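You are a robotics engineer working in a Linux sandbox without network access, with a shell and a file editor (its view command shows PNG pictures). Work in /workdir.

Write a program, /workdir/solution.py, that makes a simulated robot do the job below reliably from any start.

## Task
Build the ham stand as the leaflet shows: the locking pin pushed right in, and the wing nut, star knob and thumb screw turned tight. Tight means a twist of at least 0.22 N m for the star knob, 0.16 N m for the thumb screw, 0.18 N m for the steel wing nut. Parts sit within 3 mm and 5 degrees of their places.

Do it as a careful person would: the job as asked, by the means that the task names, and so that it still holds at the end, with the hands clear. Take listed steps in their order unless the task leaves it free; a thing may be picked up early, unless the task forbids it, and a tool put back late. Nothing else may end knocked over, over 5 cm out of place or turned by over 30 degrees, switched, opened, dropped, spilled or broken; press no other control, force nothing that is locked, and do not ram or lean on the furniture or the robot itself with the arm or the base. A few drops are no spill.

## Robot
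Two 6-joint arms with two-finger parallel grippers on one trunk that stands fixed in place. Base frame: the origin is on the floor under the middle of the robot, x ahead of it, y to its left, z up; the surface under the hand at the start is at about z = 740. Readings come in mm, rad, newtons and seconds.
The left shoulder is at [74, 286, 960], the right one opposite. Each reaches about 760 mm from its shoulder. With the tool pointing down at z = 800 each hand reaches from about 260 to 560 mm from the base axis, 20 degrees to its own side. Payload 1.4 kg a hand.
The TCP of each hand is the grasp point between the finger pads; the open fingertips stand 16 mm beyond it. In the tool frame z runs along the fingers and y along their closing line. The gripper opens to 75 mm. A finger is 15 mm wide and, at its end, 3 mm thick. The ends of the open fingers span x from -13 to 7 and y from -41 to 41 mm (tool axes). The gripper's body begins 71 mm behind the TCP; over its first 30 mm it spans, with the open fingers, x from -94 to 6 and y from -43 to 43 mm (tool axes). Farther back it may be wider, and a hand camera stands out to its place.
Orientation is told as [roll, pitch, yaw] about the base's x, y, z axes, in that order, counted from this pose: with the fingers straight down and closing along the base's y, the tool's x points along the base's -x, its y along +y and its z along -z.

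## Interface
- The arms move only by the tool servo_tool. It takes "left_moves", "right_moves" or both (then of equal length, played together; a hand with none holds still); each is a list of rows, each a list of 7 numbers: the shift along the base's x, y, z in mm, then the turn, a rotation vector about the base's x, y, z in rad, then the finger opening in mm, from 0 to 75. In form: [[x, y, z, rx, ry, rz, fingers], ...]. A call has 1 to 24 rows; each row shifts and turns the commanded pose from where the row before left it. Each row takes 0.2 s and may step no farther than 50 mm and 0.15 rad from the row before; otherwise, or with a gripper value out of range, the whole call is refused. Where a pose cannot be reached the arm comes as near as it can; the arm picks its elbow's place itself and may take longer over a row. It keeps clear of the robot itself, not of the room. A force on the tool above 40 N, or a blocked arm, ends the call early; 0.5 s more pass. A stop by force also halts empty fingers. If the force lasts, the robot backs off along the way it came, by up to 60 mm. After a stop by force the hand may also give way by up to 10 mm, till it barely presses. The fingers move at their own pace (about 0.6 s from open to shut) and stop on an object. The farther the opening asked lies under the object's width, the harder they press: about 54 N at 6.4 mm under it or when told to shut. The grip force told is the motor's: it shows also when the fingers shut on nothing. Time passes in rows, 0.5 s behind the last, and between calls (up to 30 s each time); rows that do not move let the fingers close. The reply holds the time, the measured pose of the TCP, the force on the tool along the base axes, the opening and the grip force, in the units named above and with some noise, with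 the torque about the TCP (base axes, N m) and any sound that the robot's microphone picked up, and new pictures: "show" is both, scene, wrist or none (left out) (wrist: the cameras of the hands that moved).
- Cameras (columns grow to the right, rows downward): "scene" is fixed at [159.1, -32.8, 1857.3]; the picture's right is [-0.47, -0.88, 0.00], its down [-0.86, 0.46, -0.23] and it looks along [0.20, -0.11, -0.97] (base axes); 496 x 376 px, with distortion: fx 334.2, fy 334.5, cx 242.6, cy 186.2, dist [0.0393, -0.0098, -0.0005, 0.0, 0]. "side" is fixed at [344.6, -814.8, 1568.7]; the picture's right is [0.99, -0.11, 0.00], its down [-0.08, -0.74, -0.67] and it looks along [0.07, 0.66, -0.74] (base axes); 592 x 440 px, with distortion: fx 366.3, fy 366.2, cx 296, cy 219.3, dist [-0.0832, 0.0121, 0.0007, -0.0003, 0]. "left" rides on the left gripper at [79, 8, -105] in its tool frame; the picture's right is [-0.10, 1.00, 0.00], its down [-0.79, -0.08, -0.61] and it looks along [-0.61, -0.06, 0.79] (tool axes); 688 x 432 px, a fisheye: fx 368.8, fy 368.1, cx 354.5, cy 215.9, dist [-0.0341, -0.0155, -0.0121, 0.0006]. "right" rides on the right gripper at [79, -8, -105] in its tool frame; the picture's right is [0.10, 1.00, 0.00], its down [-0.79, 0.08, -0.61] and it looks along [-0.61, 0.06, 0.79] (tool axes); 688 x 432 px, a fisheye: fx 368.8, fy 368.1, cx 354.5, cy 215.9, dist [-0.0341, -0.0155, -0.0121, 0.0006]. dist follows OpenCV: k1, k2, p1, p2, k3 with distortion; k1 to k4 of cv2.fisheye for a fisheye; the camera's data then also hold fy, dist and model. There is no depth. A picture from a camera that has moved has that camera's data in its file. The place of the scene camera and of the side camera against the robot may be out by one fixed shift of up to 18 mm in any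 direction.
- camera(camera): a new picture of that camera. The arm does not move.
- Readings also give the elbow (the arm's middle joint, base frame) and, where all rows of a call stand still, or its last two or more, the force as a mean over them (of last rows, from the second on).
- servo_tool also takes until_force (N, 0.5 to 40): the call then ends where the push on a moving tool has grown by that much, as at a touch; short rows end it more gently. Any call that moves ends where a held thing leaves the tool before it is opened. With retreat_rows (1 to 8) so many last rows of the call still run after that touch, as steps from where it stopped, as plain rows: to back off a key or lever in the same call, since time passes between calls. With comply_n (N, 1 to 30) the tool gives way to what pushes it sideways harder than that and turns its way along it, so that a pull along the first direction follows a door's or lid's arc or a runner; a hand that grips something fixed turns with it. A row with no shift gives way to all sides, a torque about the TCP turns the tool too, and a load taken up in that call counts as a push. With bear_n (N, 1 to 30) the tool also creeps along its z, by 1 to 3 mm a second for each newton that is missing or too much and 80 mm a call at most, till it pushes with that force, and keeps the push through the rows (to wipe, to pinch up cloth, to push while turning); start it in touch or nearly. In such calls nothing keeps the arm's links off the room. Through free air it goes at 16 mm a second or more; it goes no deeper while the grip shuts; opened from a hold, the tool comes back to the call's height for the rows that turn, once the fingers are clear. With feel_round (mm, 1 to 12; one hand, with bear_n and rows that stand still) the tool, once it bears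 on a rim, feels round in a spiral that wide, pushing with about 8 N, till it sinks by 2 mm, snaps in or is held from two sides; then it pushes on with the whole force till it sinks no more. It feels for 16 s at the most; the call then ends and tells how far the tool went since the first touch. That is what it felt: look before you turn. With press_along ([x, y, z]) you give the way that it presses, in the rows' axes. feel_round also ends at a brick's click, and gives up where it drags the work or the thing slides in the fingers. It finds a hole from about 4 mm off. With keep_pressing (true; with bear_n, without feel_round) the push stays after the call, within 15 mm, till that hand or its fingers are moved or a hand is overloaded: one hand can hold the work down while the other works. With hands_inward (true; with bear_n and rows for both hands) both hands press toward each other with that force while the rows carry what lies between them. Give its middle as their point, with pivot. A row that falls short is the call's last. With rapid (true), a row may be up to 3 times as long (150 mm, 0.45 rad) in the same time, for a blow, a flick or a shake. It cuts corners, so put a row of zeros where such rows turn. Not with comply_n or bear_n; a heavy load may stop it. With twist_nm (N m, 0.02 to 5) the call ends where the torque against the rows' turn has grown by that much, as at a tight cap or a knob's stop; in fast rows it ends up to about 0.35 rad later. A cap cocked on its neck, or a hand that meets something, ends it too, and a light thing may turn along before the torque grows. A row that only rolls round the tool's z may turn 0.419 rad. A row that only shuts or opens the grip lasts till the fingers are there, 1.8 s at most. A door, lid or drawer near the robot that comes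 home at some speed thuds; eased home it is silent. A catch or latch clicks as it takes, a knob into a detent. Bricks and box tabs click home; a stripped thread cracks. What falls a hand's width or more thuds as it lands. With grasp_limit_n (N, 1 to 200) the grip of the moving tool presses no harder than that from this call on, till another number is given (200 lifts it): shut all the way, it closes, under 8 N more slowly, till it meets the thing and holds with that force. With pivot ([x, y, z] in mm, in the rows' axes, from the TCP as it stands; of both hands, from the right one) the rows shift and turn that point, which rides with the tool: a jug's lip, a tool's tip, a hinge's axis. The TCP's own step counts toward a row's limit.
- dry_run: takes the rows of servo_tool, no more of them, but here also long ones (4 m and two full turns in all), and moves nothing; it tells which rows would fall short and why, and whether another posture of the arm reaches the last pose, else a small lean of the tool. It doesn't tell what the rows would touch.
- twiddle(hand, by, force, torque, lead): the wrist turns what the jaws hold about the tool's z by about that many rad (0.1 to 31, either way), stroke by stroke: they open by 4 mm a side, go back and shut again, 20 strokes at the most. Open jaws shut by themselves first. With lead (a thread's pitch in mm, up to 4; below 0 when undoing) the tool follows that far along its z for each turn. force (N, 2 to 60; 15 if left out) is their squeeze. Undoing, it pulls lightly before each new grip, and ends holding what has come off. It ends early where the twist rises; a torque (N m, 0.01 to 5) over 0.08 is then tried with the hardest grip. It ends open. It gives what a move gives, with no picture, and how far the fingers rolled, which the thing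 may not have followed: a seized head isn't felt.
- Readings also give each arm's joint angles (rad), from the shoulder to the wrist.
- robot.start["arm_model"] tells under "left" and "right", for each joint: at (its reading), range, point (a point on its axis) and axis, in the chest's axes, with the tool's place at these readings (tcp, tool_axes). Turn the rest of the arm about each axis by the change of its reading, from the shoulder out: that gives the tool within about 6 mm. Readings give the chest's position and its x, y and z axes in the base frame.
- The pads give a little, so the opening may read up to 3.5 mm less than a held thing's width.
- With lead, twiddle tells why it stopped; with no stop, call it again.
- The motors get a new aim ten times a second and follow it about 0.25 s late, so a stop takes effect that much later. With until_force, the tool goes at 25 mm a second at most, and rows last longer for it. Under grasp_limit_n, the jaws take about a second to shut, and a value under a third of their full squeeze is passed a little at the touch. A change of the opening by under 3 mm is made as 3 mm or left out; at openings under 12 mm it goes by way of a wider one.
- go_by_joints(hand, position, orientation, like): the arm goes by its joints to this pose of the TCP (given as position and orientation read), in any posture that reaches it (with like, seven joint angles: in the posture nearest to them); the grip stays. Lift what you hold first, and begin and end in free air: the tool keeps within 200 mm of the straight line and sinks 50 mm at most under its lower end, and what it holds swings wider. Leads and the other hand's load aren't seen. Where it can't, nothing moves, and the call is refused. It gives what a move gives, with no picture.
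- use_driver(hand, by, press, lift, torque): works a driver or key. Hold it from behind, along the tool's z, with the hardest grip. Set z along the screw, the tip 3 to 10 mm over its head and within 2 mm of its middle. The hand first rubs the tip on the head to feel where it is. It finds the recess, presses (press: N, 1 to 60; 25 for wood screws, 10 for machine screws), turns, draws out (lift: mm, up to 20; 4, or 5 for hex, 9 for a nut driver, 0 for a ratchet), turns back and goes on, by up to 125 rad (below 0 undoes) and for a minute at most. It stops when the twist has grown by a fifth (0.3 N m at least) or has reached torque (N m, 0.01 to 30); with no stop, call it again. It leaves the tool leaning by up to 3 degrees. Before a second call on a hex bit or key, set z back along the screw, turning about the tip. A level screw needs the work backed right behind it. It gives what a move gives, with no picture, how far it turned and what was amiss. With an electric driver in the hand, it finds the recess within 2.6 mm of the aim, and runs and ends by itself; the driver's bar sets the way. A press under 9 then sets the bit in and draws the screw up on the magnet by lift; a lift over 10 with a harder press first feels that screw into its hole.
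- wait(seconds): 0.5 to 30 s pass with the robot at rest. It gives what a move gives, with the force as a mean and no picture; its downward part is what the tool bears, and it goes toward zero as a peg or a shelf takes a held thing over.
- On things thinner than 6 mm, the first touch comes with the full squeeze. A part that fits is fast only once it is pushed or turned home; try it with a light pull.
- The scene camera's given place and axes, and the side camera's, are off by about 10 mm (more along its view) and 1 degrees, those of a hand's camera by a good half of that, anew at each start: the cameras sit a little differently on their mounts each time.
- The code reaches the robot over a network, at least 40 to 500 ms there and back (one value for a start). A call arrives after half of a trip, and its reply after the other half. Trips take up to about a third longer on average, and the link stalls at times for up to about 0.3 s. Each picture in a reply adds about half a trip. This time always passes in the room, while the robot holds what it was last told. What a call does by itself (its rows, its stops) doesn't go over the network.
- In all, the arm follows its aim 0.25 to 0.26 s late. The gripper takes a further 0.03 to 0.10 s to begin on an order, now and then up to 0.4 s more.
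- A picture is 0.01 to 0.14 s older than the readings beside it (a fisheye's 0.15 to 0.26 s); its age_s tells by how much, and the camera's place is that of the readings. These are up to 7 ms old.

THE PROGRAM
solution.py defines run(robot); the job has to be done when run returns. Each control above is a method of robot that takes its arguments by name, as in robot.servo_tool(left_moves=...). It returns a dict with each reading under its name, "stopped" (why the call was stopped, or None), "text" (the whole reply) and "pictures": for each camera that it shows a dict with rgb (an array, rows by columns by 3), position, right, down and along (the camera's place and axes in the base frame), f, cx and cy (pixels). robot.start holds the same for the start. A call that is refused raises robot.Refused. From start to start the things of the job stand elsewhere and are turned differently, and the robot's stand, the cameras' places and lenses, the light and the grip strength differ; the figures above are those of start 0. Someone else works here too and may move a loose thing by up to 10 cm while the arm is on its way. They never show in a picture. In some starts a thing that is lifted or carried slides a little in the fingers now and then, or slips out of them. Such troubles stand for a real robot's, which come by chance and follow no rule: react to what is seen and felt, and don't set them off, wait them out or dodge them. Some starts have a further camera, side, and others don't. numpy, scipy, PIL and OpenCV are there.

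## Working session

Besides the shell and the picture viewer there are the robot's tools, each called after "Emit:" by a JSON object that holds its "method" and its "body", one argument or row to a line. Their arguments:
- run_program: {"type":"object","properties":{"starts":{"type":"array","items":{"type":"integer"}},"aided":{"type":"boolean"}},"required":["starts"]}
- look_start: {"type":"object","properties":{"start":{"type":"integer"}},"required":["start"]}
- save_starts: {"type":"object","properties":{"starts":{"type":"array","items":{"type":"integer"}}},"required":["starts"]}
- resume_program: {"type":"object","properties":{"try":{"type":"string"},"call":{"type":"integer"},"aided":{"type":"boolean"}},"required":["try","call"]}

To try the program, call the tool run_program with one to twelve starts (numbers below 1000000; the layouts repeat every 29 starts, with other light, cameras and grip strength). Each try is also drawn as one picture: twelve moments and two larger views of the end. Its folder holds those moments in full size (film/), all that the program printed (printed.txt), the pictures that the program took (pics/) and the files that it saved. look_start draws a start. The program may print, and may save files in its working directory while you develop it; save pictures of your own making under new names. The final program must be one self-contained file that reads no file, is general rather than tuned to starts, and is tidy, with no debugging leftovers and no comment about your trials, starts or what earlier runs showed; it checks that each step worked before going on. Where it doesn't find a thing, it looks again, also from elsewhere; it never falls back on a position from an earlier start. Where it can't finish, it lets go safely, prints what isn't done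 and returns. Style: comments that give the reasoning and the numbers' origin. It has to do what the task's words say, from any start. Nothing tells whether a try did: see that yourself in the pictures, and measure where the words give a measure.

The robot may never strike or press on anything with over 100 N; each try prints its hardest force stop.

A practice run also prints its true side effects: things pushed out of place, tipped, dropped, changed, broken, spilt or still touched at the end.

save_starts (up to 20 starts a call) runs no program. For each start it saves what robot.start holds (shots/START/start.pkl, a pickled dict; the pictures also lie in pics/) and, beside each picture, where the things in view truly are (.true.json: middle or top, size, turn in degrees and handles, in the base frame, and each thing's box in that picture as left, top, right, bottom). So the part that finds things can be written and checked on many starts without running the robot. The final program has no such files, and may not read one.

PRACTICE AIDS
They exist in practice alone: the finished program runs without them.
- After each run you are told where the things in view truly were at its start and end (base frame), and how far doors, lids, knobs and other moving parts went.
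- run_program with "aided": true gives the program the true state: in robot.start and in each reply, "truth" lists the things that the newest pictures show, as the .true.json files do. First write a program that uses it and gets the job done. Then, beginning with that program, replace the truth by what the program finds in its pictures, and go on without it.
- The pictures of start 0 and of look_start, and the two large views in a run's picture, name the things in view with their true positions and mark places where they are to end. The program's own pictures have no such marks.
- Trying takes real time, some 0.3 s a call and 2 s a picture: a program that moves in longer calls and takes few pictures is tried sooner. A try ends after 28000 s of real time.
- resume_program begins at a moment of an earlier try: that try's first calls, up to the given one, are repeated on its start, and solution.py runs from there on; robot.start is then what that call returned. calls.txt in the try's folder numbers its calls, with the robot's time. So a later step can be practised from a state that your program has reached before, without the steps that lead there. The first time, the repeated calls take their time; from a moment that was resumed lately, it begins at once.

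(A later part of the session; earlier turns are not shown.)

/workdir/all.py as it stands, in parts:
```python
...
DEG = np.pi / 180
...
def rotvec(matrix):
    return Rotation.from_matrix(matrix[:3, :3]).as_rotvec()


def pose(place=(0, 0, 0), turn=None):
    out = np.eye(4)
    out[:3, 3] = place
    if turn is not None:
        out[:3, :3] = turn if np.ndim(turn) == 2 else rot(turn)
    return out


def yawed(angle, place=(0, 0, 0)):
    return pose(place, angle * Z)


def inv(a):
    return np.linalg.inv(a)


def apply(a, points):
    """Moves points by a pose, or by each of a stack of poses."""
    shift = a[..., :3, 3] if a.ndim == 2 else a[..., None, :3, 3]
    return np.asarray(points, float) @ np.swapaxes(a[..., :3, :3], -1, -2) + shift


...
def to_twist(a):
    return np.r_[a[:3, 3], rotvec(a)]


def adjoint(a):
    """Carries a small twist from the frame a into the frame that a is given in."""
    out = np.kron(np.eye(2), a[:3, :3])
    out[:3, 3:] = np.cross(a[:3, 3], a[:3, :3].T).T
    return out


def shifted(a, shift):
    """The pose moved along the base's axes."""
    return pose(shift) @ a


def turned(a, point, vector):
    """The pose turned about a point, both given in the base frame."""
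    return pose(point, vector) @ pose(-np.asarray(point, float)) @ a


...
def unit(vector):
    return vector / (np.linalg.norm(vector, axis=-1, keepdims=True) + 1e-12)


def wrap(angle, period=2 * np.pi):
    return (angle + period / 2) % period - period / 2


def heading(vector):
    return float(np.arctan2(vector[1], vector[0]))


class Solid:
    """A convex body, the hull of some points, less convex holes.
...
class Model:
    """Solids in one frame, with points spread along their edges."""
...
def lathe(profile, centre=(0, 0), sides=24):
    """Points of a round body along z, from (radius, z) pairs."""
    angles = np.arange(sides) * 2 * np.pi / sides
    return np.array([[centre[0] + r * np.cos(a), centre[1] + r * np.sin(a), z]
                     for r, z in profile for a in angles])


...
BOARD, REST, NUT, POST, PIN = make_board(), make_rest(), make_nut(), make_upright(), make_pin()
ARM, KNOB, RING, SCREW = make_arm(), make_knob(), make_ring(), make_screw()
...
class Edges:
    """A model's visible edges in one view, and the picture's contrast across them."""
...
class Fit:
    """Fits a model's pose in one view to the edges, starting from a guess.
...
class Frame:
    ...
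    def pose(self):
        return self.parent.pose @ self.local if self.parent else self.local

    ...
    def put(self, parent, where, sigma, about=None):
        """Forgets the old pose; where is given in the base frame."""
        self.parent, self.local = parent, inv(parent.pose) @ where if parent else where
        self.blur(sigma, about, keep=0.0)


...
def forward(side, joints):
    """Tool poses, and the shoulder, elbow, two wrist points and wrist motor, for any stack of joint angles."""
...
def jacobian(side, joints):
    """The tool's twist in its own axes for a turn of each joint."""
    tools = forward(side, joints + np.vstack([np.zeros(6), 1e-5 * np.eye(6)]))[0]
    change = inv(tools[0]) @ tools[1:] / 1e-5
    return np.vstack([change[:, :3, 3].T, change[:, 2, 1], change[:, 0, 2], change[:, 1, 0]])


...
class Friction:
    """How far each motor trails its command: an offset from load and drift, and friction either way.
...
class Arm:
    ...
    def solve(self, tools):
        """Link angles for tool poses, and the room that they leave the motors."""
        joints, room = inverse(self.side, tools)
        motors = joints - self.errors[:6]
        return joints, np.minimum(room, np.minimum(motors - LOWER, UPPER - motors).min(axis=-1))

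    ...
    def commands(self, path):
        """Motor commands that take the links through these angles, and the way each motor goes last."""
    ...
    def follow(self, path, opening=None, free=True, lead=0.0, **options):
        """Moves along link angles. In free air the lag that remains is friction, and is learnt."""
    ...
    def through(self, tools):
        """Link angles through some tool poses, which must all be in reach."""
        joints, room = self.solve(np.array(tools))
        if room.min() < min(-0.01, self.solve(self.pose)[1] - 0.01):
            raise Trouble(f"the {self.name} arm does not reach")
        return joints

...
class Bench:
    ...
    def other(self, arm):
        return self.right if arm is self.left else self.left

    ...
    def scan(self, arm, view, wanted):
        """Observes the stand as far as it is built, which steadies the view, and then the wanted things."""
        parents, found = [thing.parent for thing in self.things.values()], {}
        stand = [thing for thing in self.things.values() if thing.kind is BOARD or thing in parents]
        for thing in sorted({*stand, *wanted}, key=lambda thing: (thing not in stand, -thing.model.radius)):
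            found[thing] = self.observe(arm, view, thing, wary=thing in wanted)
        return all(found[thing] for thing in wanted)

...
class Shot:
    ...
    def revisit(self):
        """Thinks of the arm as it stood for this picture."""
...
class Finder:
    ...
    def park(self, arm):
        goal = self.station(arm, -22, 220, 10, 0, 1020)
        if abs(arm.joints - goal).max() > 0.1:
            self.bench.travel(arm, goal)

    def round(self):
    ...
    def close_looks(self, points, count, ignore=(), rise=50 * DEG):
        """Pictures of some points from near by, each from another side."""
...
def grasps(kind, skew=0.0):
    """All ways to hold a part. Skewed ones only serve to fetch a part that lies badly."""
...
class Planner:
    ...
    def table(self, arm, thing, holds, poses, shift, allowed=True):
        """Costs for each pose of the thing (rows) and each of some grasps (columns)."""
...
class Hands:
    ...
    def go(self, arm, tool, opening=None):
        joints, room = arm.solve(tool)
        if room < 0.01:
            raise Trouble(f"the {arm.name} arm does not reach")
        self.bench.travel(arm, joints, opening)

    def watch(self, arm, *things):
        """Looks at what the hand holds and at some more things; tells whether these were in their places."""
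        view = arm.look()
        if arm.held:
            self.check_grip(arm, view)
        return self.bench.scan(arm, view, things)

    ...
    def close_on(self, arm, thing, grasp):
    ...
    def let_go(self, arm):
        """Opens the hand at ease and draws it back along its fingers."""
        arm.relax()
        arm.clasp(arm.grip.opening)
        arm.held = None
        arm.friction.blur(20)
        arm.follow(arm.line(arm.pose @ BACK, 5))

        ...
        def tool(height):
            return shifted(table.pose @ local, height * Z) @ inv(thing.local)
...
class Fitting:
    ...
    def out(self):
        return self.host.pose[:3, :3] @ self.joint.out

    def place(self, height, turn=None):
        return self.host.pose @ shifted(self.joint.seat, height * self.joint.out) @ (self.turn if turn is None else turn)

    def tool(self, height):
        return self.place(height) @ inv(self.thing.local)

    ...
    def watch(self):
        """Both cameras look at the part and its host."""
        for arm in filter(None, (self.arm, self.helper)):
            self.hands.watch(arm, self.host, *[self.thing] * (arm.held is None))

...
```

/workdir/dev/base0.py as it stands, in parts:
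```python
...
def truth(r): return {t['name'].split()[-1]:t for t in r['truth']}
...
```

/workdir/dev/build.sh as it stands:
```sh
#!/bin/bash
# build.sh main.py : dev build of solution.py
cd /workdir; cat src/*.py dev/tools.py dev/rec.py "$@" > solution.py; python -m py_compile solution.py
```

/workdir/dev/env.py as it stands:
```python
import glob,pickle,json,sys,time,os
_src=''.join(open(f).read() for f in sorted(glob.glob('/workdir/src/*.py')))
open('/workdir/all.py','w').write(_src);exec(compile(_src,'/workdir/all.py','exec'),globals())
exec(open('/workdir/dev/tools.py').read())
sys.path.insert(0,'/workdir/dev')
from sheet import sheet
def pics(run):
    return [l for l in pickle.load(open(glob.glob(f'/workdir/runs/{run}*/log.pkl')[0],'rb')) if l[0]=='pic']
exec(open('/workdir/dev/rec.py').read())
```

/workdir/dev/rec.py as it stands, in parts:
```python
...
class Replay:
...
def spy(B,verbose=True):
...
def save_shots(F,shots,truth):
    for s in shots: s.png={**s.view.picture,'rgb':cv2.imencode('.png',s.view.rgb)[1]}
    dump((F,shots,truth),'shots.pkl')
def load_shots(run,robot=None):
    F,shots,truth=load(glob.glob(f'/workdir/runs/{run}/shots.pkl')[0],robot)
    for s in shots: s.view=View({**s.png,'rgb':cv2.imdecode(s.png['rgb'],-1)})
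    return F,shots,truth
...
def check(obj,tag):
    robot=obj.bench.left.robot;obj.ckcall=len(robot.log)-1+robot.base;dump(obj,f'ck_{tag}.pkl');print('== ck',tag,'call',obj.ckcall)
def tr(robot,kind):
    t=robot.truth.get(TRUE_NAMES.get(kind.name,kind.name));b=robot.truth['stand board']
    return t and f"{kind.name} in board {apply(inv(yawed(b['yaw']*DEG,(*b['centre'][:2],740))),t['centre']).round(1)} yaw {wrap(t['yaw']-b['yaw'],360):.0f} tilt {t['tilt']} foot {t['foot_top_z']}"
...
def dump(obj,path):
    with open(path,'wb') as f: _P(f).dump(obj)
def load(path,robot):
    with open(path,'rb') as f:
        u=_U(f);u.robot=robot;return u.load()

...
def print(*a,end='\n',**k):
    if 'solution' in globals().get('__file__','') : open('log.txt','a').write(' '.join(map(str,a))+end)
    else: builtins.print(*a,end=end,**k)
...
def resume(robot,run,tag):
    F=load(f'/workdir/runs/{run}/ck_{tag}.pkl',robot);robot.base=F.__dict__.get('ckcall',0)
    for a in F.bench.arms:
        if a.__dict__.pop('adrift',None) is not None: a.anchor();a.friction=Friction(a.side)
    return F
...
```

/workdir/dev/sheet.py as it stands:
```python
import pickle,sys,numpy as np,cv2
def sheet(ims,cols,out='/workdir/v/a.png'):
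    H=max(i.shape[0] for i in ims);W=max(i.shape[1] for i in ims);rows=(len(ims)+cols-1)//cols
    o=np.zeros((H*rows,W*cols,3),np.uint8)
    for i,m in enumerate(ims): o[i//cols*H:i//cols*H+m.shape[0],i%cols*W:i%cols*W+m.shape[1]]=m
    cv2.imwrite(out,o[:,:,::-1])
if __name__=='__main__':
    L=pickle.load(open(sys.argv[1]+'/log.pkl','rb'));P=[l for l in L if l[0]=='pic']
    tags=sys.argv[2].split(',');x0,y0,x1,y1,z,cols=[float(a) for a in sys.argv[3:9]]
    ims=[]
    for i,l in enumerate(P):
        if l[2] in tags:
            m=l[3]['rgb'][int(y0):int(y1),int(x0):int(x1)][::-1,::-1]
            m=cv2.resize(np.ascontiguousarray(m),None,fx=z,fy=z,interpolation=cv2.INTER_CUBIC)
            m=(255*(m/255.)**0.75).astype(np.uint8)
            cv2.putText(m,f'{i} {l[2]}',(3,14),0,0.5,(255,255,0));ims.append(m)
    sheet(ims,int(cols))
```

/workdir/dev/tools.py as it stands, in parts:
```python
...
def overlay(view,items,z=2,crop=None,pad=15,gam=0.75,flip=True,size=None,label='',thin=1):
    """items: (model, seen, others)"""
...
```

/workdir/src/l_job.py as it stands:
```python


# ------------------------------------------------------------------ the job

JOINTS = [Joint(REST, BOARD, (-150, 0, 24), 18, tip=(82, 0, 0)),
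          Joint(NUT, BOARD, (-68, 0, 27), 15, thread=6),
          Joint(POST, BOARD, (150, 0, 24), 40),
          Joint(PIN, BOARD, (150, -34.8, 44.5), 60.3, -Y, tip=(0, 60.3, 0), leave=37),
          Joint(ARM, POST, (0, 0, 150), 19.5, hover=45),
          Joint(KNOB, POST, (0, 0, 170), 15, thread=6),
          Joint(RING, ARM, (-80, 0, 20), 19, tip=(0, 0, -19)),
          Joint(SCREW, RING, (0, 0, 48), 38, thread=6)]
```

View /workdir/v/a.png

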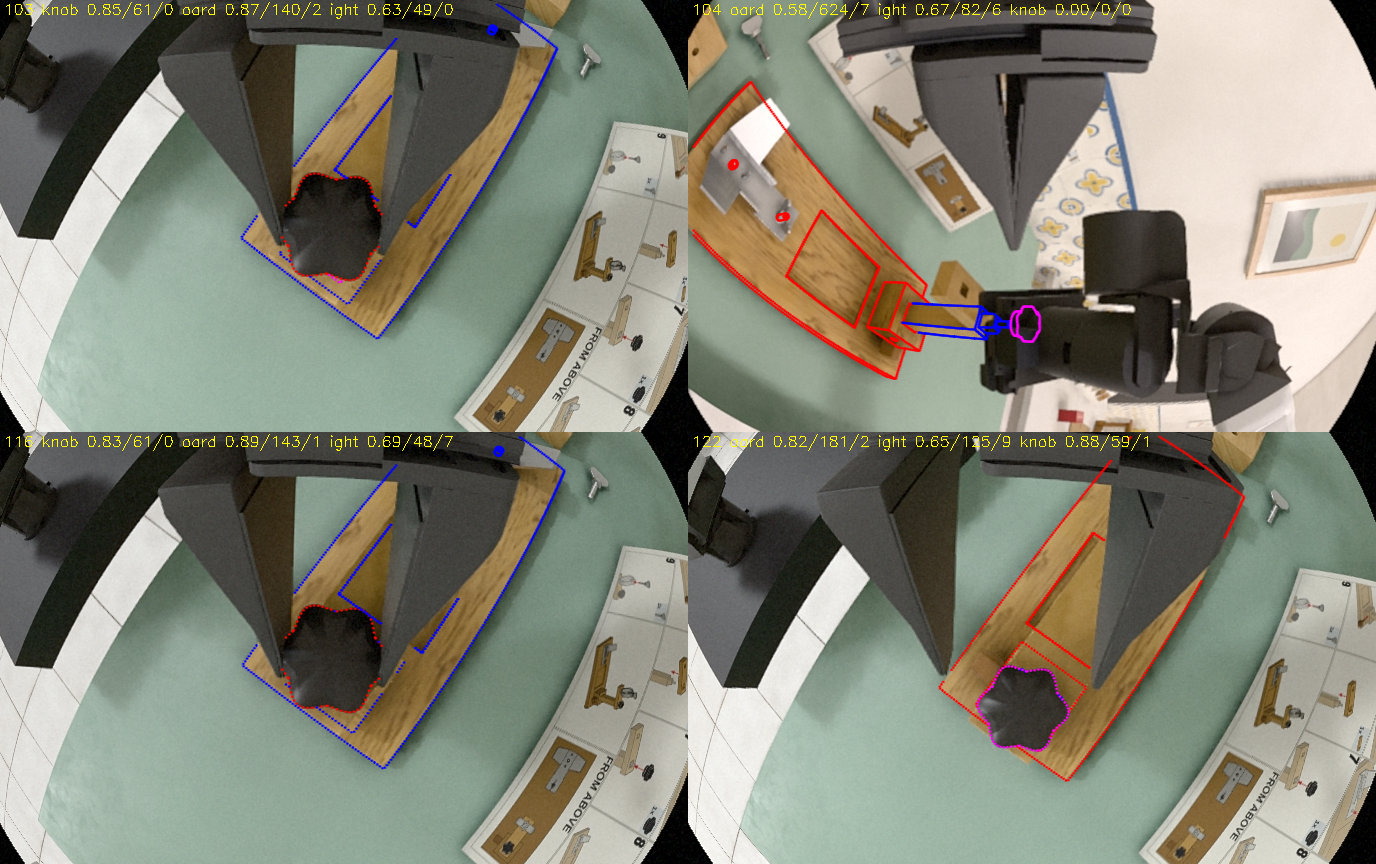

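```bash
cd /workdir; export OMP_NUM_THREADS=1; cat > /tmp/a.py <<'EOF'
import sys;sys.path.insert(0,'/workdir/dev')
from env import *
for tag in ('done4','hover5','in5','done5'):
    robot=Replay('059*');W=load(f'/workdir/runs/059_start3/ck_{tag}.pkl',robot);B=W.bench;k=B.things[KNOB];a=B.right
    print(tag,'board',B.things[BOARD].pose[:3,3],'post',B.things[POST].local[:3,3],'arm',B.things[ARM].local[:3,3],B.things[ARM].doubt,'knob',k.pose[:3,3],'tcp',a.pose[:3,3],forward(-1,a.motors)[0][:3,3])
    if a.held: print('   in hand',to_twist(k.local@a.grip.tool),inv(k.local)[:3,3],a.grip.tool[:3,3])
    print('   cam',to_twist(inv(a.told_mount)@a.camera.local),a.errors[:6])
L=robot.all
for i in range(88,123):
    r=L[i][2];t=[x for x in r.get('truth',[]) if x['name']=='star knob']
    print(i,r['right_position'],r['right_opening'],t[0]['centre'] if t else '')
print(t, [x for x in L[122][2]['truth'] if 'knob' in x['name']])
EOF
python /tmp/a.py
```

```text
done4 board [418.973 -89.806 738.588] post [153.626   4.241  24.582] arm [  0.123   0.003 150.243] 0.5028452126362808 knob [ 450.984 -367.98   740.   ] tcp [ 423.67  -215.697  970.18 ] [ 421.582 -210.516  969.829]
   cam [-0.353 -3.849  6.238 -0.009  0.002 -0.005] [-0.014 -0.013  0.012 -0.011 -0.002  0.012]
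hover5 board [418.965 -90.014 738.44 ] post [153.627   4.235  24.592] arm [  0.123   0.004 150.243] 0.5028437542555825 knob [ 420.392 -239.757  956.792] tcp [ 417.643 -235.361  977.433] [ 418.138 -228.511  979.161]
   in hand [ 0.62  -0.103 -0.816 -0.006 -0.013  0.008] [-4.048  2.219 20.776] [-3.897  2.25  21.794]
   cam [-0.334 -3.839  6.26  -0.009  0.002 -0.005] [-0.014 -0.013  0.012 -0.011 -0.003  0.012]
in5 board [418.521 -89.669 738.449] post [154.624   1.95   23.782] arm [  0.129   0.029 150.262] 0.49997998633158813 knob [ 420.931 -239.005  943.977] tcp [ 418.487 -234.635  964.75 ] [ 419.831 -228.912  967.26 ]
   in hand [ 0.59  -0.138 -0.736 -0.006 -0.015  0.009] [-4.077  2.193 20.86 ] [-3.897  2.25  21.794]
   cam [-0.301 -3.818  6.237 -0.009  0.001 -0.005] [-0.014 -0.013  0.012 -0.011 -0.003  0.012]
done5 board [418.341 -89.426 738.485] post [154.223   1.558  23.584] arm [  0.133   0.036 150.268] 0.4990343326414688 knob [ 421.458 -239.054  944.612] tcp [ 408.162 -218.102  999.942] [ 408.666 -212.03  1002.166]
   cam [-0.279 -3.805  6.233 -0.009  0.001 -0.005] [-0.014 -0.014  0.012 -0.011 -0.003  0.012]
88 [445.3, -389.5, 798.2] 53.6 [456.0, -363.0, 751.0]
89 [449.8, -372.4, 779.9] 53.6 [456.0, -363.0, 751.0]
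90 [449.8, -373.5, 780.1] 53.6 [456.0, -363.0, 751.0]
91 [454.6, -366.9, 766.2] 53.6 [456.0, -363.0, 751.0]
92 [453.6, -365.9, 765.8] 53.6 [456.0, -363.0, 751.0]
93 [453.4, -366.3, 764.8] 53.6 [456.0, -363.0, 751.0]
94 [451.8, -366.0, 762.6] 53.6 [456.0, -363.0, 751.0]
95 [451.7, -365.9, 762.4] 34.1 [454.0, -362.0, 752.0]
96 [450.2, -364.9, 806.7] 34.1 [453.0, -361.0, 794.0]
97 [450.2, -364.9, 806.3] 34.1 [452.0, -361.0, 794.0]
98 [455.3, -410.6, 987.1] 34.1 [463.0, -415.0, 978.0]
99 [447.7, -298.5, 999.3] 34.1 [452.0, -301.0, 987.0]
100 [418.1, -228.7, 979.1] 34.1 [418.0, -235.0, 965.0]
101 [418.2, -228.4, 979.3] 34.1 [418.0, -234.0, 965.0]
102 [420.4, -228.2, 978.8] 34.1 [420.0, -233.0, 965.0]
103 [420.3, -229.1, 978.9] 34.1 [420.0, -233.0, 965.0]
104 [420.3, -229.1, 979.0] 34.1 [420.0, -233.0, 965.0]
105 [420.2, -231.4, 973.7] 34.1 [420.0, -235.0, 960.0]
106 [419.6, -228.2, 966.5] 34.1 [420.0, -234.0, 953.0]
107 [419.8, -228.8, 967.3] 34.1 [420.0, -234.0, 953.0]
108 [419.8, -228.9, 967.4] 34.1 [420.0, -234.0, 953.0]
109 [420.1, -228.3, 966.4] 34.1 [420.0, -234.0, 953.0]
110 [420.3, -229.2, 967.0] 34.1 [420.0, -234.0, 953.0]
111 [420.2, -228.8, 967.0] 34.1 [420.0, -234.0, 953.0]
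112 [420.3, -230.1, 966.1] 34.1 [420.0, -234.0, 953.0]
113 [420.5, -229.7, 967.1] 34.1 [420.0, -234.0, 953.0]
114 [420.5, -229.7, 967.2] 34.1 [420.0, -234.0, 953.0]
115 [421.5, -231.2, 966.1] 34.1 [421.0, -235.0, 953.0]
116 [421.4, -231.2, 967.2] 34.1 [421.0, -235.0, 953.0]
117 [421.3, -231.1, 967.3] 34.1 [421.0, -235.0, 953.0]
118 [421.3, -231.2, 967.4] 34.1 [421.0, -235.0, 953.0]
119 [421.3, -231.2, 967.4] 34.1 [421.0, -235.0, 953.0]
120 [421.3, -231.2, 967.5] 54.1 [421.0, -234.0, 953.0]
121 [408.6, -211.7, 1002.5] 54.1 [421.0, -234.0, 953.0]
122 [408.7, -211.8, 1002.3] 54.1 [421.0, -234.0, 953.0]
[{'name': 'star knob', 'centre': [421.0, -234.0, 953.0], 'size': [40.0, 35.0, 23.0], 'yaw': 1.0, 'tilt': 1, 'foot_top_z': [941.0, 965.0]}] [{'name': 'star knob', 'centre': [421.0, -234.0, 953.0], 'size': [40.0, 35.0, 23.0], 'yaw': 1.0, 'tilt': 1, 'foot_top_z': [941.0, 965.0]}]
```

```bash
cd /workdir; cat > src/k_threads.py <<'EOF'


# ------------------------------------------------------------------ threads

class Screwing(Fitting):
    """Turns a part down its thread, stroke by stroke. Its angle counts from its host's x; it falls as the part tightens."""

    def state(self):
        """The part's height and angle."""
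        local = inv(self.place(0, np.eye(4))) @ self.thing.pose
        return local[2, 3], heading(local[:3, 0])

    def holds(self):
        """Grips on the part's widest level, from above or aside."""
        kind = self.thing.kind
        return [grasp for grasp in grasps(kind) if grasp.depth == 5 and grasp.tool[2, 2] < 0.01
                and abs(apply(grasp.tool, 5 * Z)[2] - kind.pinches[0][0][2]) < 1]

    def runs(self, arm, holds):
        """For each grip, how far the arm can turn the part from where it is, and let go."""
        height, angle = self.state()
        runs = np.full(len(holds), -np.inf)
        for turn in np.arange(0, 3.7, 0.1):
            costs = self.hands.planner.table(arm, self.thing, holds, [self.place(height, yawed(angle - turn))],
                                             0 * Z, (runs > turn - 0.15) | (turn == 0))[0]
            runs[costs < 3] = turn
        return runs

    def torque(self, way):
        """The twist in N m with which the part resists, from the motors' lag beyond their friction.

        The arm is soft, so forces and tilting torques stay small; knowing that takes out most of the friction's scatter.
        """
        arm = self.arm
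        slopes = adjoint(inv(self.thing.pose) @ arm.pose) @ jacobian(arm.side, arm.joints) * np.c_[[1e-3] * 3 + [1] * 3]
        slopes, prior = slopes.T / arm.STIFFNESS[:, None], np.diag([1.2, 1.2, 1.5, 0.1, 0.1, 1]) ** 2
        lag = arm.command - arm.motors - arm.friction.lag(arm.motors, way)
        noise = np.diag(1.5 * Friction.SCATTER + (way == 0) * 0.5 * (arm.friction.lag(arm.motors, 1) - arm.friction.lag(arm.motors))) ** 2
        self.raw = np.linalg.solve(slopes, lag)
        return -(prior @ slopes.T @ np.linalg.solve(slopes @ prior @ slopes.T + noise, lag))[5]
EOF
cat > dev/m14.py <<'EOF'

def strokes(W,robot,pitch,limit,leanw=.5,n0=20):
    th=W.thing;H=W.hands;B=W.bench;holds=W.holds();total=0;data=[]
    for n in range(n0):
        opts=[(min(r,3.3)-leanw*g.tool[2,2],r,a,g) for a in ([W.arm] if n else B.arms) for g,r in zip(holds,W.runs(a,holds))];_,run,arm,g=max(opts,key=lambda o:o[0]);W.arm=arm
        if n==0: W.finder.park(B.other(arm))
        H.close_on(arm,th,g);h,a=W.state();print('stroke',n,arm.name,'run',round(run/DEG),'lean',round(np.arccos(-g.tool[2,2])/DEG),'h',round(h,2),'a',round(a/DEG),'op',arm.opening,tr(robot,th.kind)[-62:])
        check(W,f'shut{n}')
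        start=arm.pose;c=th.pose[:3,3];t=0;tq=0;line='';got=0
        while t<run-.05 and tq<limit and t-got<.35:
            ts=np.linspace(t,min(t+(.06 if tq>.2 else .25),run),4)[1:];t=ts[-1]
            path=arm.through([shifted(turned(start,c,-u*W.out),-u/2/np.pi*pitch*W.out) for u in ts]);way=arm.commands(path)[1]
            arm.follow(path,free=False)
            got=(-rotvec(arm.pose[:3,:3]@start[:3,:3].T)@W.out+1)%(2*np.pi)-1
            th.put(W.host,W.place(h-got/2/np.pi*pitch,yawed(a-got)),[.05,.05,.1,.002,.002,.1])
            tq=W.torque(way);r=robot.last;T=np.array(r[arm.name+'_torque']);Ta=T+np.cross(arm.pose[:3,3]-c,arm.force)/1000
            data.append((n,t,got,tq,W.raw,Ta,arm.force,way,arm.motors,arm.command,arm.opening))
            line+=f' {tq:.2f}/{-W.raw[5]:.2f}/{Ta[2]:.2f}'
            if tq>.2: print(f'    t {t:.2f} lag {t-got:.3f} tq {tq:.2f} raw {W.raw} read {Ta[2]:.2f} op {arm.opening}',[l for l in r['text'].splitlines() if 'sound' in l or 'hear' in l])
        total+=got;print('  ',round(total/2/np.pi,3),line if n<2 or tq>.2 else '');pickle.dump(data,open('data.pkl','wb'))
        H.let_go(arm)
        if tq>limit or t-got>.35: break
    H.watch(arm,W.host,th);print('  after',np.round(W.state()[0],2),round(wrap(W.state()[1]-a+got)/DEG,1),tr(robot,th.kind),tr(robot,ARM),robot.truth['stand board'])
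@guarded
def run(robot):
    W=resume(robot,'059_start3','done5');B=W.bench;spy(B,False);F=W.finder;th=W.thing
    W.__class__=Screwing;W.joint=JOINTS[5];W.helper=None
    th.put(W.host,W.place(7.5,yawed(W.state()[1])),[.2,.2,.2,.002,.002,.05])
    shots=[]
    for rise in (10,30,70): shots+=F.close_looks(apply(th.pose,KNOB.skin),2,(th,),rise*DEG)
    for s in shots:
        with s.revisit(): B.scan(s.arm,s.view,[W.host,B.things[ARM]]);s.seen=inv(s.arm.camera.pose)@th.pose
    save_shots(F,shots,robot.truth)
    strokes(W,robot,1.25,.9);check(W,'tight5')
EOF
sed -i 's/Joint(KNOB, POST, (0, 0, 170), 15, thread=6)/Joint(KNOB, POST, (0, 0, 170), 15, thread=7.5)/; s/(0, 0, 48), 38, thread=6)/(0, 0, 48), 38, thread=7.5)/' src/l_job.py; dev/build.sh dev/m14.py
```

```text
(no output)
```

Emit:
{"method": "resume_program", "body": {
  "try": "059_start3",
  "call": 805,
  "aided": true
}}

```text
start 3: the program ran to its end; ended at 2572 s after 423 calls; force stops 0; side effects: none; picture: runs/060_start3/film.png
truly, at the start (base frame, mm): stand board middle [419.0, -87.0, 772.0], turned -89.0 degrees; spiked rest middle [297.0, 373.0, 765.0], turned 109.0 degrees; upright middle [517.0, 404.0, 832.0], turned -123.0 degrees; locking pin middle [293.0, -328.0, 751.0], turned 163.0 degrees; wooden arm middle [585.0, -402.0, 750.0], turned -101.0 degrees; hoof ring middle [442.0, 259.0, 818.0], turned -91.0 degrees; steel wing nut middle [295.0, -99.0, 747.0], turned -139.0 degrees; star knob middle [456.0, -363.0, 751.0], turned 128.0 degrees; thumb screw middle [547.0, 155.0, 748.0], turned 176.0 degrees; pine holder middle [442.0, 264.0, 762.0], turned -91.0 degrees; leaflet middle [722.0, -101.0, 873.0], turned -88.0 degrees
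truly, at the end (base frame, mm): stand board middle [418.0, -86.0, 772.0], turned -89.0 degrees; spiked rest middle [417.0, 29.0, 789.0], turned -89.0 degrees; upright middle [420.0, -235.0, 857.0], turned 91.0 degrees; locking pin middle [402.0, -237.0, 784.0], turned 91.0 degrees; wooden arm middle [420.0, -194.0, 923.0], turned -90.0 degrees; hoof ring middle [442.0, 259.0, 818.0], turned -91.0 degrees; steel wing nut middle [417.0, -19.0, 778.0], turned 37.0 degrees; star knob middle [420.0, -234.0, 946.0], turned -30.0 degrees; thumb screw middle [547.0, 155.0, 748.0], turned 176.0 degrees; pine holder middle [442.0, 264.0, 762.0], turned -91.0 degrees; leaflet middle [722.0, -101.0, 873.0], turned -88.0 degrees
```

```bash
cd /workdir; grep -v '== ck shut' runs/060_start3/log.txt | cut -c1-330
```

```text
stroke 0 right run 132 lean 8 h 9.82 a 1 op 34.1 in board [147.    0.4 213. ] yaw 90 tilt 1 foot [941.0, 965.0]
   0.366  0.11/0.09/0.04 0.07/0.06/0.08 0.12/0.12/0.05 0.09/0.09/0.07 0.09/0.12/0.03 0.11/0.20/0.05 0.14/0.25/0.01 0.12/0.25/0.06 0.06/0.20/0.05 0.02/0.16/0.06
stroke 1 right run 120 lean 15 h 9.63 a -131 op 33.8 n board [147.    0.4 213. ] yaw -41 tilt 1 foot [941.0, 965.0]
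   0.7  0.02/-0.01/0.05 0.06/0.04/0.08 0.07/0.07/0.07 0.06/0.07/0.06 0.05/0.05/0.03 0.08/0.02/0.07 0.12/0.07/0.07 0.12/0.12/0.07 -0.02/-0.10/0.06
stroke 2 right run 120 lean 15 h 9.0 a 109 op 33.8  board [147.    0.4 212. ] yaw -162 tilt 1 foot [940.0, 964.0]
   1.033 
stroke 3 right run 120 lean 15 h 8.84 a -11 op 34.1 in board [147.    0.4 212. ] yaw 78 tilt 1 foot [940.0, 964.0]
   1.366 
stroke 4 right run 120 lean 15 h 8.47 a -131 op 34.1 n board [147.    0.4 211. ] yaw -42 tilt 1 foot [939.0, 963.0]
   1.699 
stroke 5 right run 120 lean 15 h 8.21 a 109 op 34.1  board [147.   -0.6 211. ] yaw -161 tilt 1 foot [939.0, 963.0]
   2.033 
stroke 6 right run 120 lean 15 h 8.22 a -11 op 34.1 in board [147.    0.4 211. ] yaw 79 tilt 1 foot [939.0, 962.0]
   2.367 
stroke 7 right run 120 lean 15 h 7.63 a -131 op 34.1 n board [147.    0.4 210. ] yaw -41 tilt 1 foot [938.0, 962.0]
   2.7 
stroke 8 right run 120 lean 15 h 6.96 a 109 op 34.1  board [147.    0.4 210. ] yaw -161 tilt 1 foot [938.0, 962.0]
   3.034 
stroke 9 right run 120 lean 15 h 6.62 a -11 op 34.1 in board [147.   -0.6 209. ] yaw 78 tilt 1 foot [937.0, 961.0]
   3.368 
stroke 10 right run 120 lean 15 h 6.19 a -132 op 34.1 n board [147.    0.4 209. ] yaw -42 tilt 1 foot [937.0, 961.0]
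   3.701 
stroke 11 right run 120 lean 15 h 5.87 a 109 op 33.8  board [147.    0.4 208. ] yaw -162 tilt 1 foot [937.0, 960.0]
   4.034 
stroke 12 right run 120 lean 15 h 5.45 a -11 op 34.1 in board [147.    0.4 208. ] yaw 78 tilt 1 foot [936.0, 960.0]
   4.368 
stroke 13 right run 120 lean 8 h 5.8 a -132 op 34.1 n board [147.    0.4 208. ] yaw -42 tilt 1 foot [936.0, 960.0]
   4.702 
stroke 14 right run 120 lean 15 h 4.8 a 108 op 33.8  board [147.    0.4 207. ] yaw -163 tilt 1 foot [935.0, 959.0]
   5.036 
stroke 15 right run 120 lean 8 h 4.95 a -13 op 34.1 in board [147.   -0.6 207. ] yaw 77 tilt 1 foot [935.0, 959.0]
   5.369 
stroke 16 right run 120 lean 15 h 4.1 a -133 op 34.1 n board [147.   -0.6 206. ] yaw -43 tilt 1 foot [934.0, 958.0]
   5.703 
stroke 17 right run 120 lean 8 h 3.8 a 107 op 34.1  board [147.    0.4 206. ] yaw -163 tilt 1 foot [934.0, 958.0]
    t 2.00 lag 0.019 tq 0.24 raw [-1.316  0.386  0.702 -0.131 -0.514 -0.236] read 0.22 op 34.1 []
    t 2.06 lag 0.024 tq 0.29 raw [-1.144 -0.453  0.3    0.095 -0.462 -0.292] read 0.30 op 34.1 []
   6.027  0.07/0.07/0.06 0.13/0.12/0.09 0.07/0.06/0.04 0.08/0.08/0.04 0.06/0.08/0.03 0.08/0.08/0.06 0.09/0.08/0.07 0.24/0.24/0.22 0.29/0.29/0.30
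stroke 18 right run 120 lean 8 h 3.54 a -10 op 33.8 in board [147.    0.4 206. ] yaw 80 tilt 1 foot [934.0, 957.0]
    t 0.25 lag 0.066 tq 0.65 raw [-3.934  3.66   2.496 -1.006 -0.953 -0.662] read 0.55 op 34.1 []
    t 0.31 lag 0.071 tq 0.71 raw [-4.392  3.336  2.584 -0.939 -1.053 -0.713] read 0.66 op 34.1 []
    t 0.37 lag 0.083 tq 0.80 raw [-4.017  2.677  2.225 -0.771 -0.965 -0.81 ] read 0.77 op 34.1 []
    t 0.43 lag 0.089 tq 0.88 raw [-1.781 -1.21   0.007  0.285 -0.354 -0.861] read 0.84 op 34.1 []
    t 0.49 lag 0.101 tq 0.97 raw [ 0.072 -2.958 -1.116  0.762  0.133 -0.954] read 0.94 op 34.1 []
   6.089  0.65/0.66/0.55 0.71/0.71/0.66 0.80/0.81/0.77 0.88/0.86/0.84 0.97/0.95/0.94
  after 3.57 2.3 star knob in board [148.   -0.6 206. ] yaw 59 tilt 1 foot [934.0, 958.0] wooden arm in board [108.    0.1 183. ] yaw -1 tilt 1 foot [912.0, 935.0] {'name': 'stand board', 'centre': [418.0, -86.0, 772.0], 'size': [400.0, 160.0, 64.0], 'yaw': -89.0, 'tilt': 0, 'foot_top_z': [740.0, 804.0]}
== ck tight5 call 1228
calls 424 pics 0 real 504 robot 462 clock 2571.9
```

```bash
cd /workdir; export OMP_NUM_THREADS=1; cat > dev/k5.py <<'EOF'
from env import *
F,shots,truth=load_shots('060*');B=F.bench;out=[]
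for s in shots:
    with s.revisit():
        for _ in range(2): B.scan(s.arm,s.view,[B.things[POST],B.things[ARM]])
        seen=inv(s.arm.camera.pose)@B.things[KNOB].pose;arm=inv(s.arm.camera.pose)@B.things[ARM].pose
    s.seen=seen
    f=Fit(s.view,KNOB.model,seen,np.diag([2,2,2,.02,.02,.05])**2,[]);print(inv(seen)[:3,3],f.twist,f.support)
    A=Edges(s.view,KNOB.model,seen,[],2).pixels
    out.append(overlay(s.view,[(KNOB.model,seen,[]),(ARM.model,arm,[(KNOB.model,seen,0)])],crop=(*np.maximum(A.min(0)-15,0).astype(int),*(A.max(0)+15).astype(int)),size=(480,420),thin=2,gam=.6))
sheet(out,3)
EOF
cd dev; python k5.py
```

```text
[  87.098 -150.118   30.545] [ 0.201 -0.383 -0.801 -0.039 -0.009 -0.024] 0.6033224336433325
[-179.06   -37.154   34.501] [-1.39  -0.593  0.554 -0.003  0.014 -0.019] 0.5533826682454891
[   5.034 -136.563  105.823] [ 1.118 -4.094  2.506 -0.004  0.014  0.004] 0.6988322200619277
[140.473 -19.723  81.664] [ 2.036 -0.074  0.931 -0.004 -0.004  0.001] 0.7553689335982454
[ 69.55  -24.262 161.794] [ 2.873 -0.31   4.419  0.001  0.007  0.007] 0.7972371474598641
[-65.749 -59.152 162.168] [-0.793 -1.316  4.302  0.003  0.004  0.014] 0.6596484181530522
```

View /workdir/v/a.png

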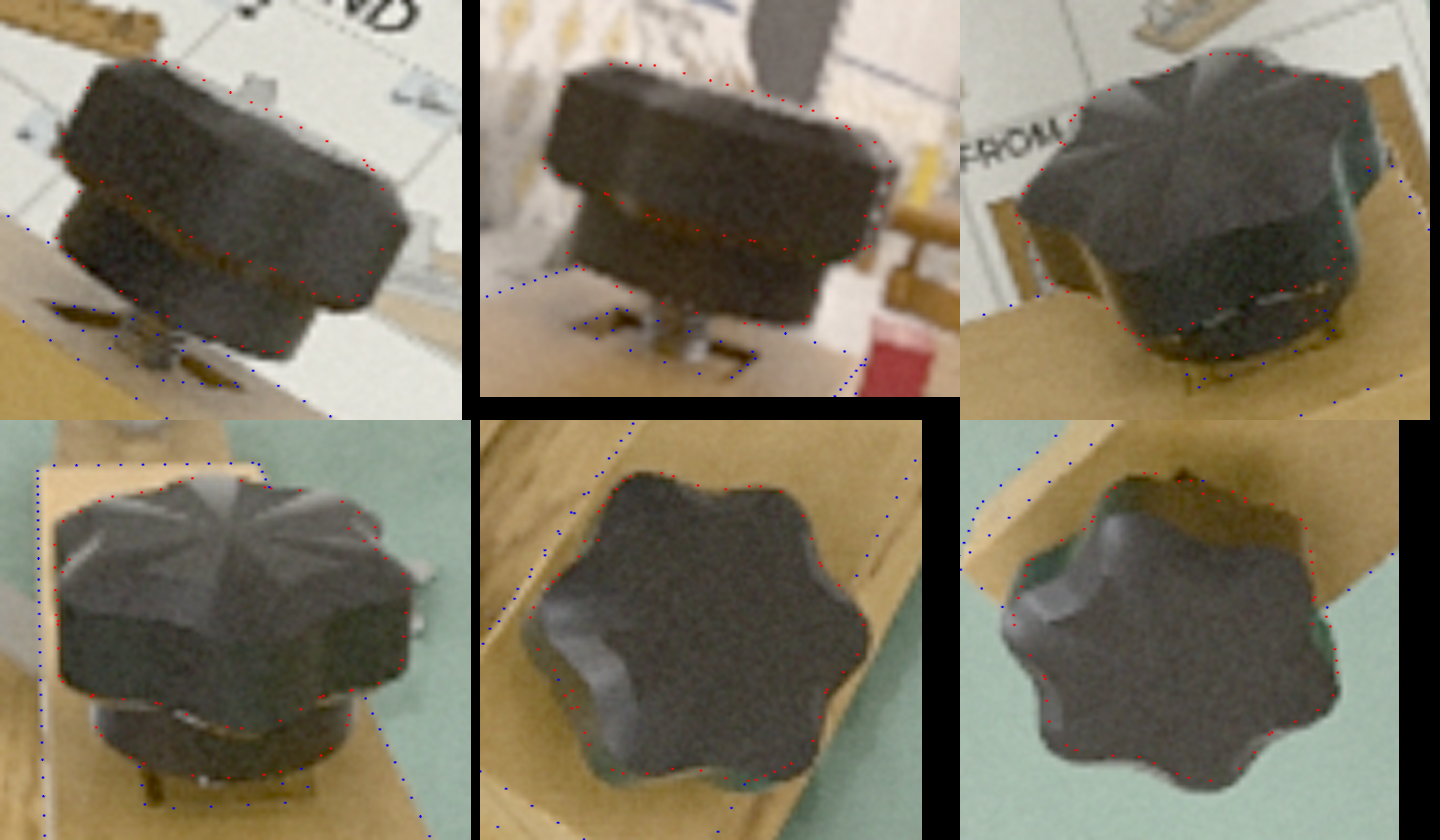

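```bash
cd /workdir/dev; export OMP_NUM_THREADS=1; cat >> k5.py <<'EOF'
def mk(r1,r2,r3,z0,z1,top,hub):
    lobe = np.array([[r * np.cos(a * DEG), side * r * np.sin(a * DEG), 0] for r, a in ((r1, 4), (r2, 12), (r3, 32)) for side in (-1, 1)] + [[-3, 0, 0]])
    lobe = np.vstack([lobe + z0 * Z, lobe + z1 * Z, top * lobe + 23 * Z])
    return Model([Solid(lathe([(hub, 0), (hub, 9.5)]), smooth=True)]+[Solid(apply(yawed(a*DEG), lobe), smooth=True) for a in range(0,360,60)],1.5)
for p in [(19.9,18.8,16.3,9.5,19.4,.75,14.3),(20.3,19.3,16.7,9.5,19.4,.75,14.3),(20.1,19.3,16.9,9.3,19.8,.75,14.3),(20.1,19.2,16.6,9.3,20.2,.78,14.3),(20.2,19.4,16.6,9.3,19.8,.7,14.3),(20,19.3,17.2,9.3,19.8,.72,14.3)]:
    m=mk(*p);R=[Fit(s.view,m,s.seen,np.diag([3,3,3,.01,.01,.05])**2,[]) for s in shots]
    print(p,np.round([f.twist[:3]@unit(inv(s.seen)[:3,3]) for f,s in zip(R,shots)],1),np.round([f.support for f in R],2))
EOF
python k5.py | tail -6
```

```text
(19.9, 18.8, 16.3, 9.5, 19.4, 0.75, 14.3) [-1.7  1.4  5.1  2.2  5.5  4.8] [0.49 0.54 0.7  0.76 0.8  0.67]
(20.3, 19.3, 16.7, 9.5, 19.4, 0.75, 14.3) [ 3.8 -0.9  3.8 -0.3  2.2  1.3] [0.57 0.53 0.63 0.7  0.77 0.65]
(20.1, 19.3, 16.9, 9.3, 19.8, 0.75, 14.3) [ 4.2 -0.2  3.5  0.1  1.4  0.6] [0.51 0.52 0.64 0.67 0.68 0.56]
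(20.1, 19.2, 16.6, 9.3, 20.2, 0.78, 14.3) [ 3.6 -0.9  2.7 -0.1  1.7  0.8] [0.48 0.47 0.66 0.69 0.74 0.6 ]
(20.2, 19.4, 16.6, 9.3, 19.8, 0.7, 14.3) [ 4.5 -0.5  3.4 -0.7  1.5  0.7] [0.54 0.53 0.56 0.65 0.72 0.6 ]
(20, 19.3, 17.2, 9.3, 19.8, 0.72, 14.3) [4.9 0.5 3.4 0.7 0.4 0.6] [0.52 0.53 0.58 0.64 0.56 0.47]
```

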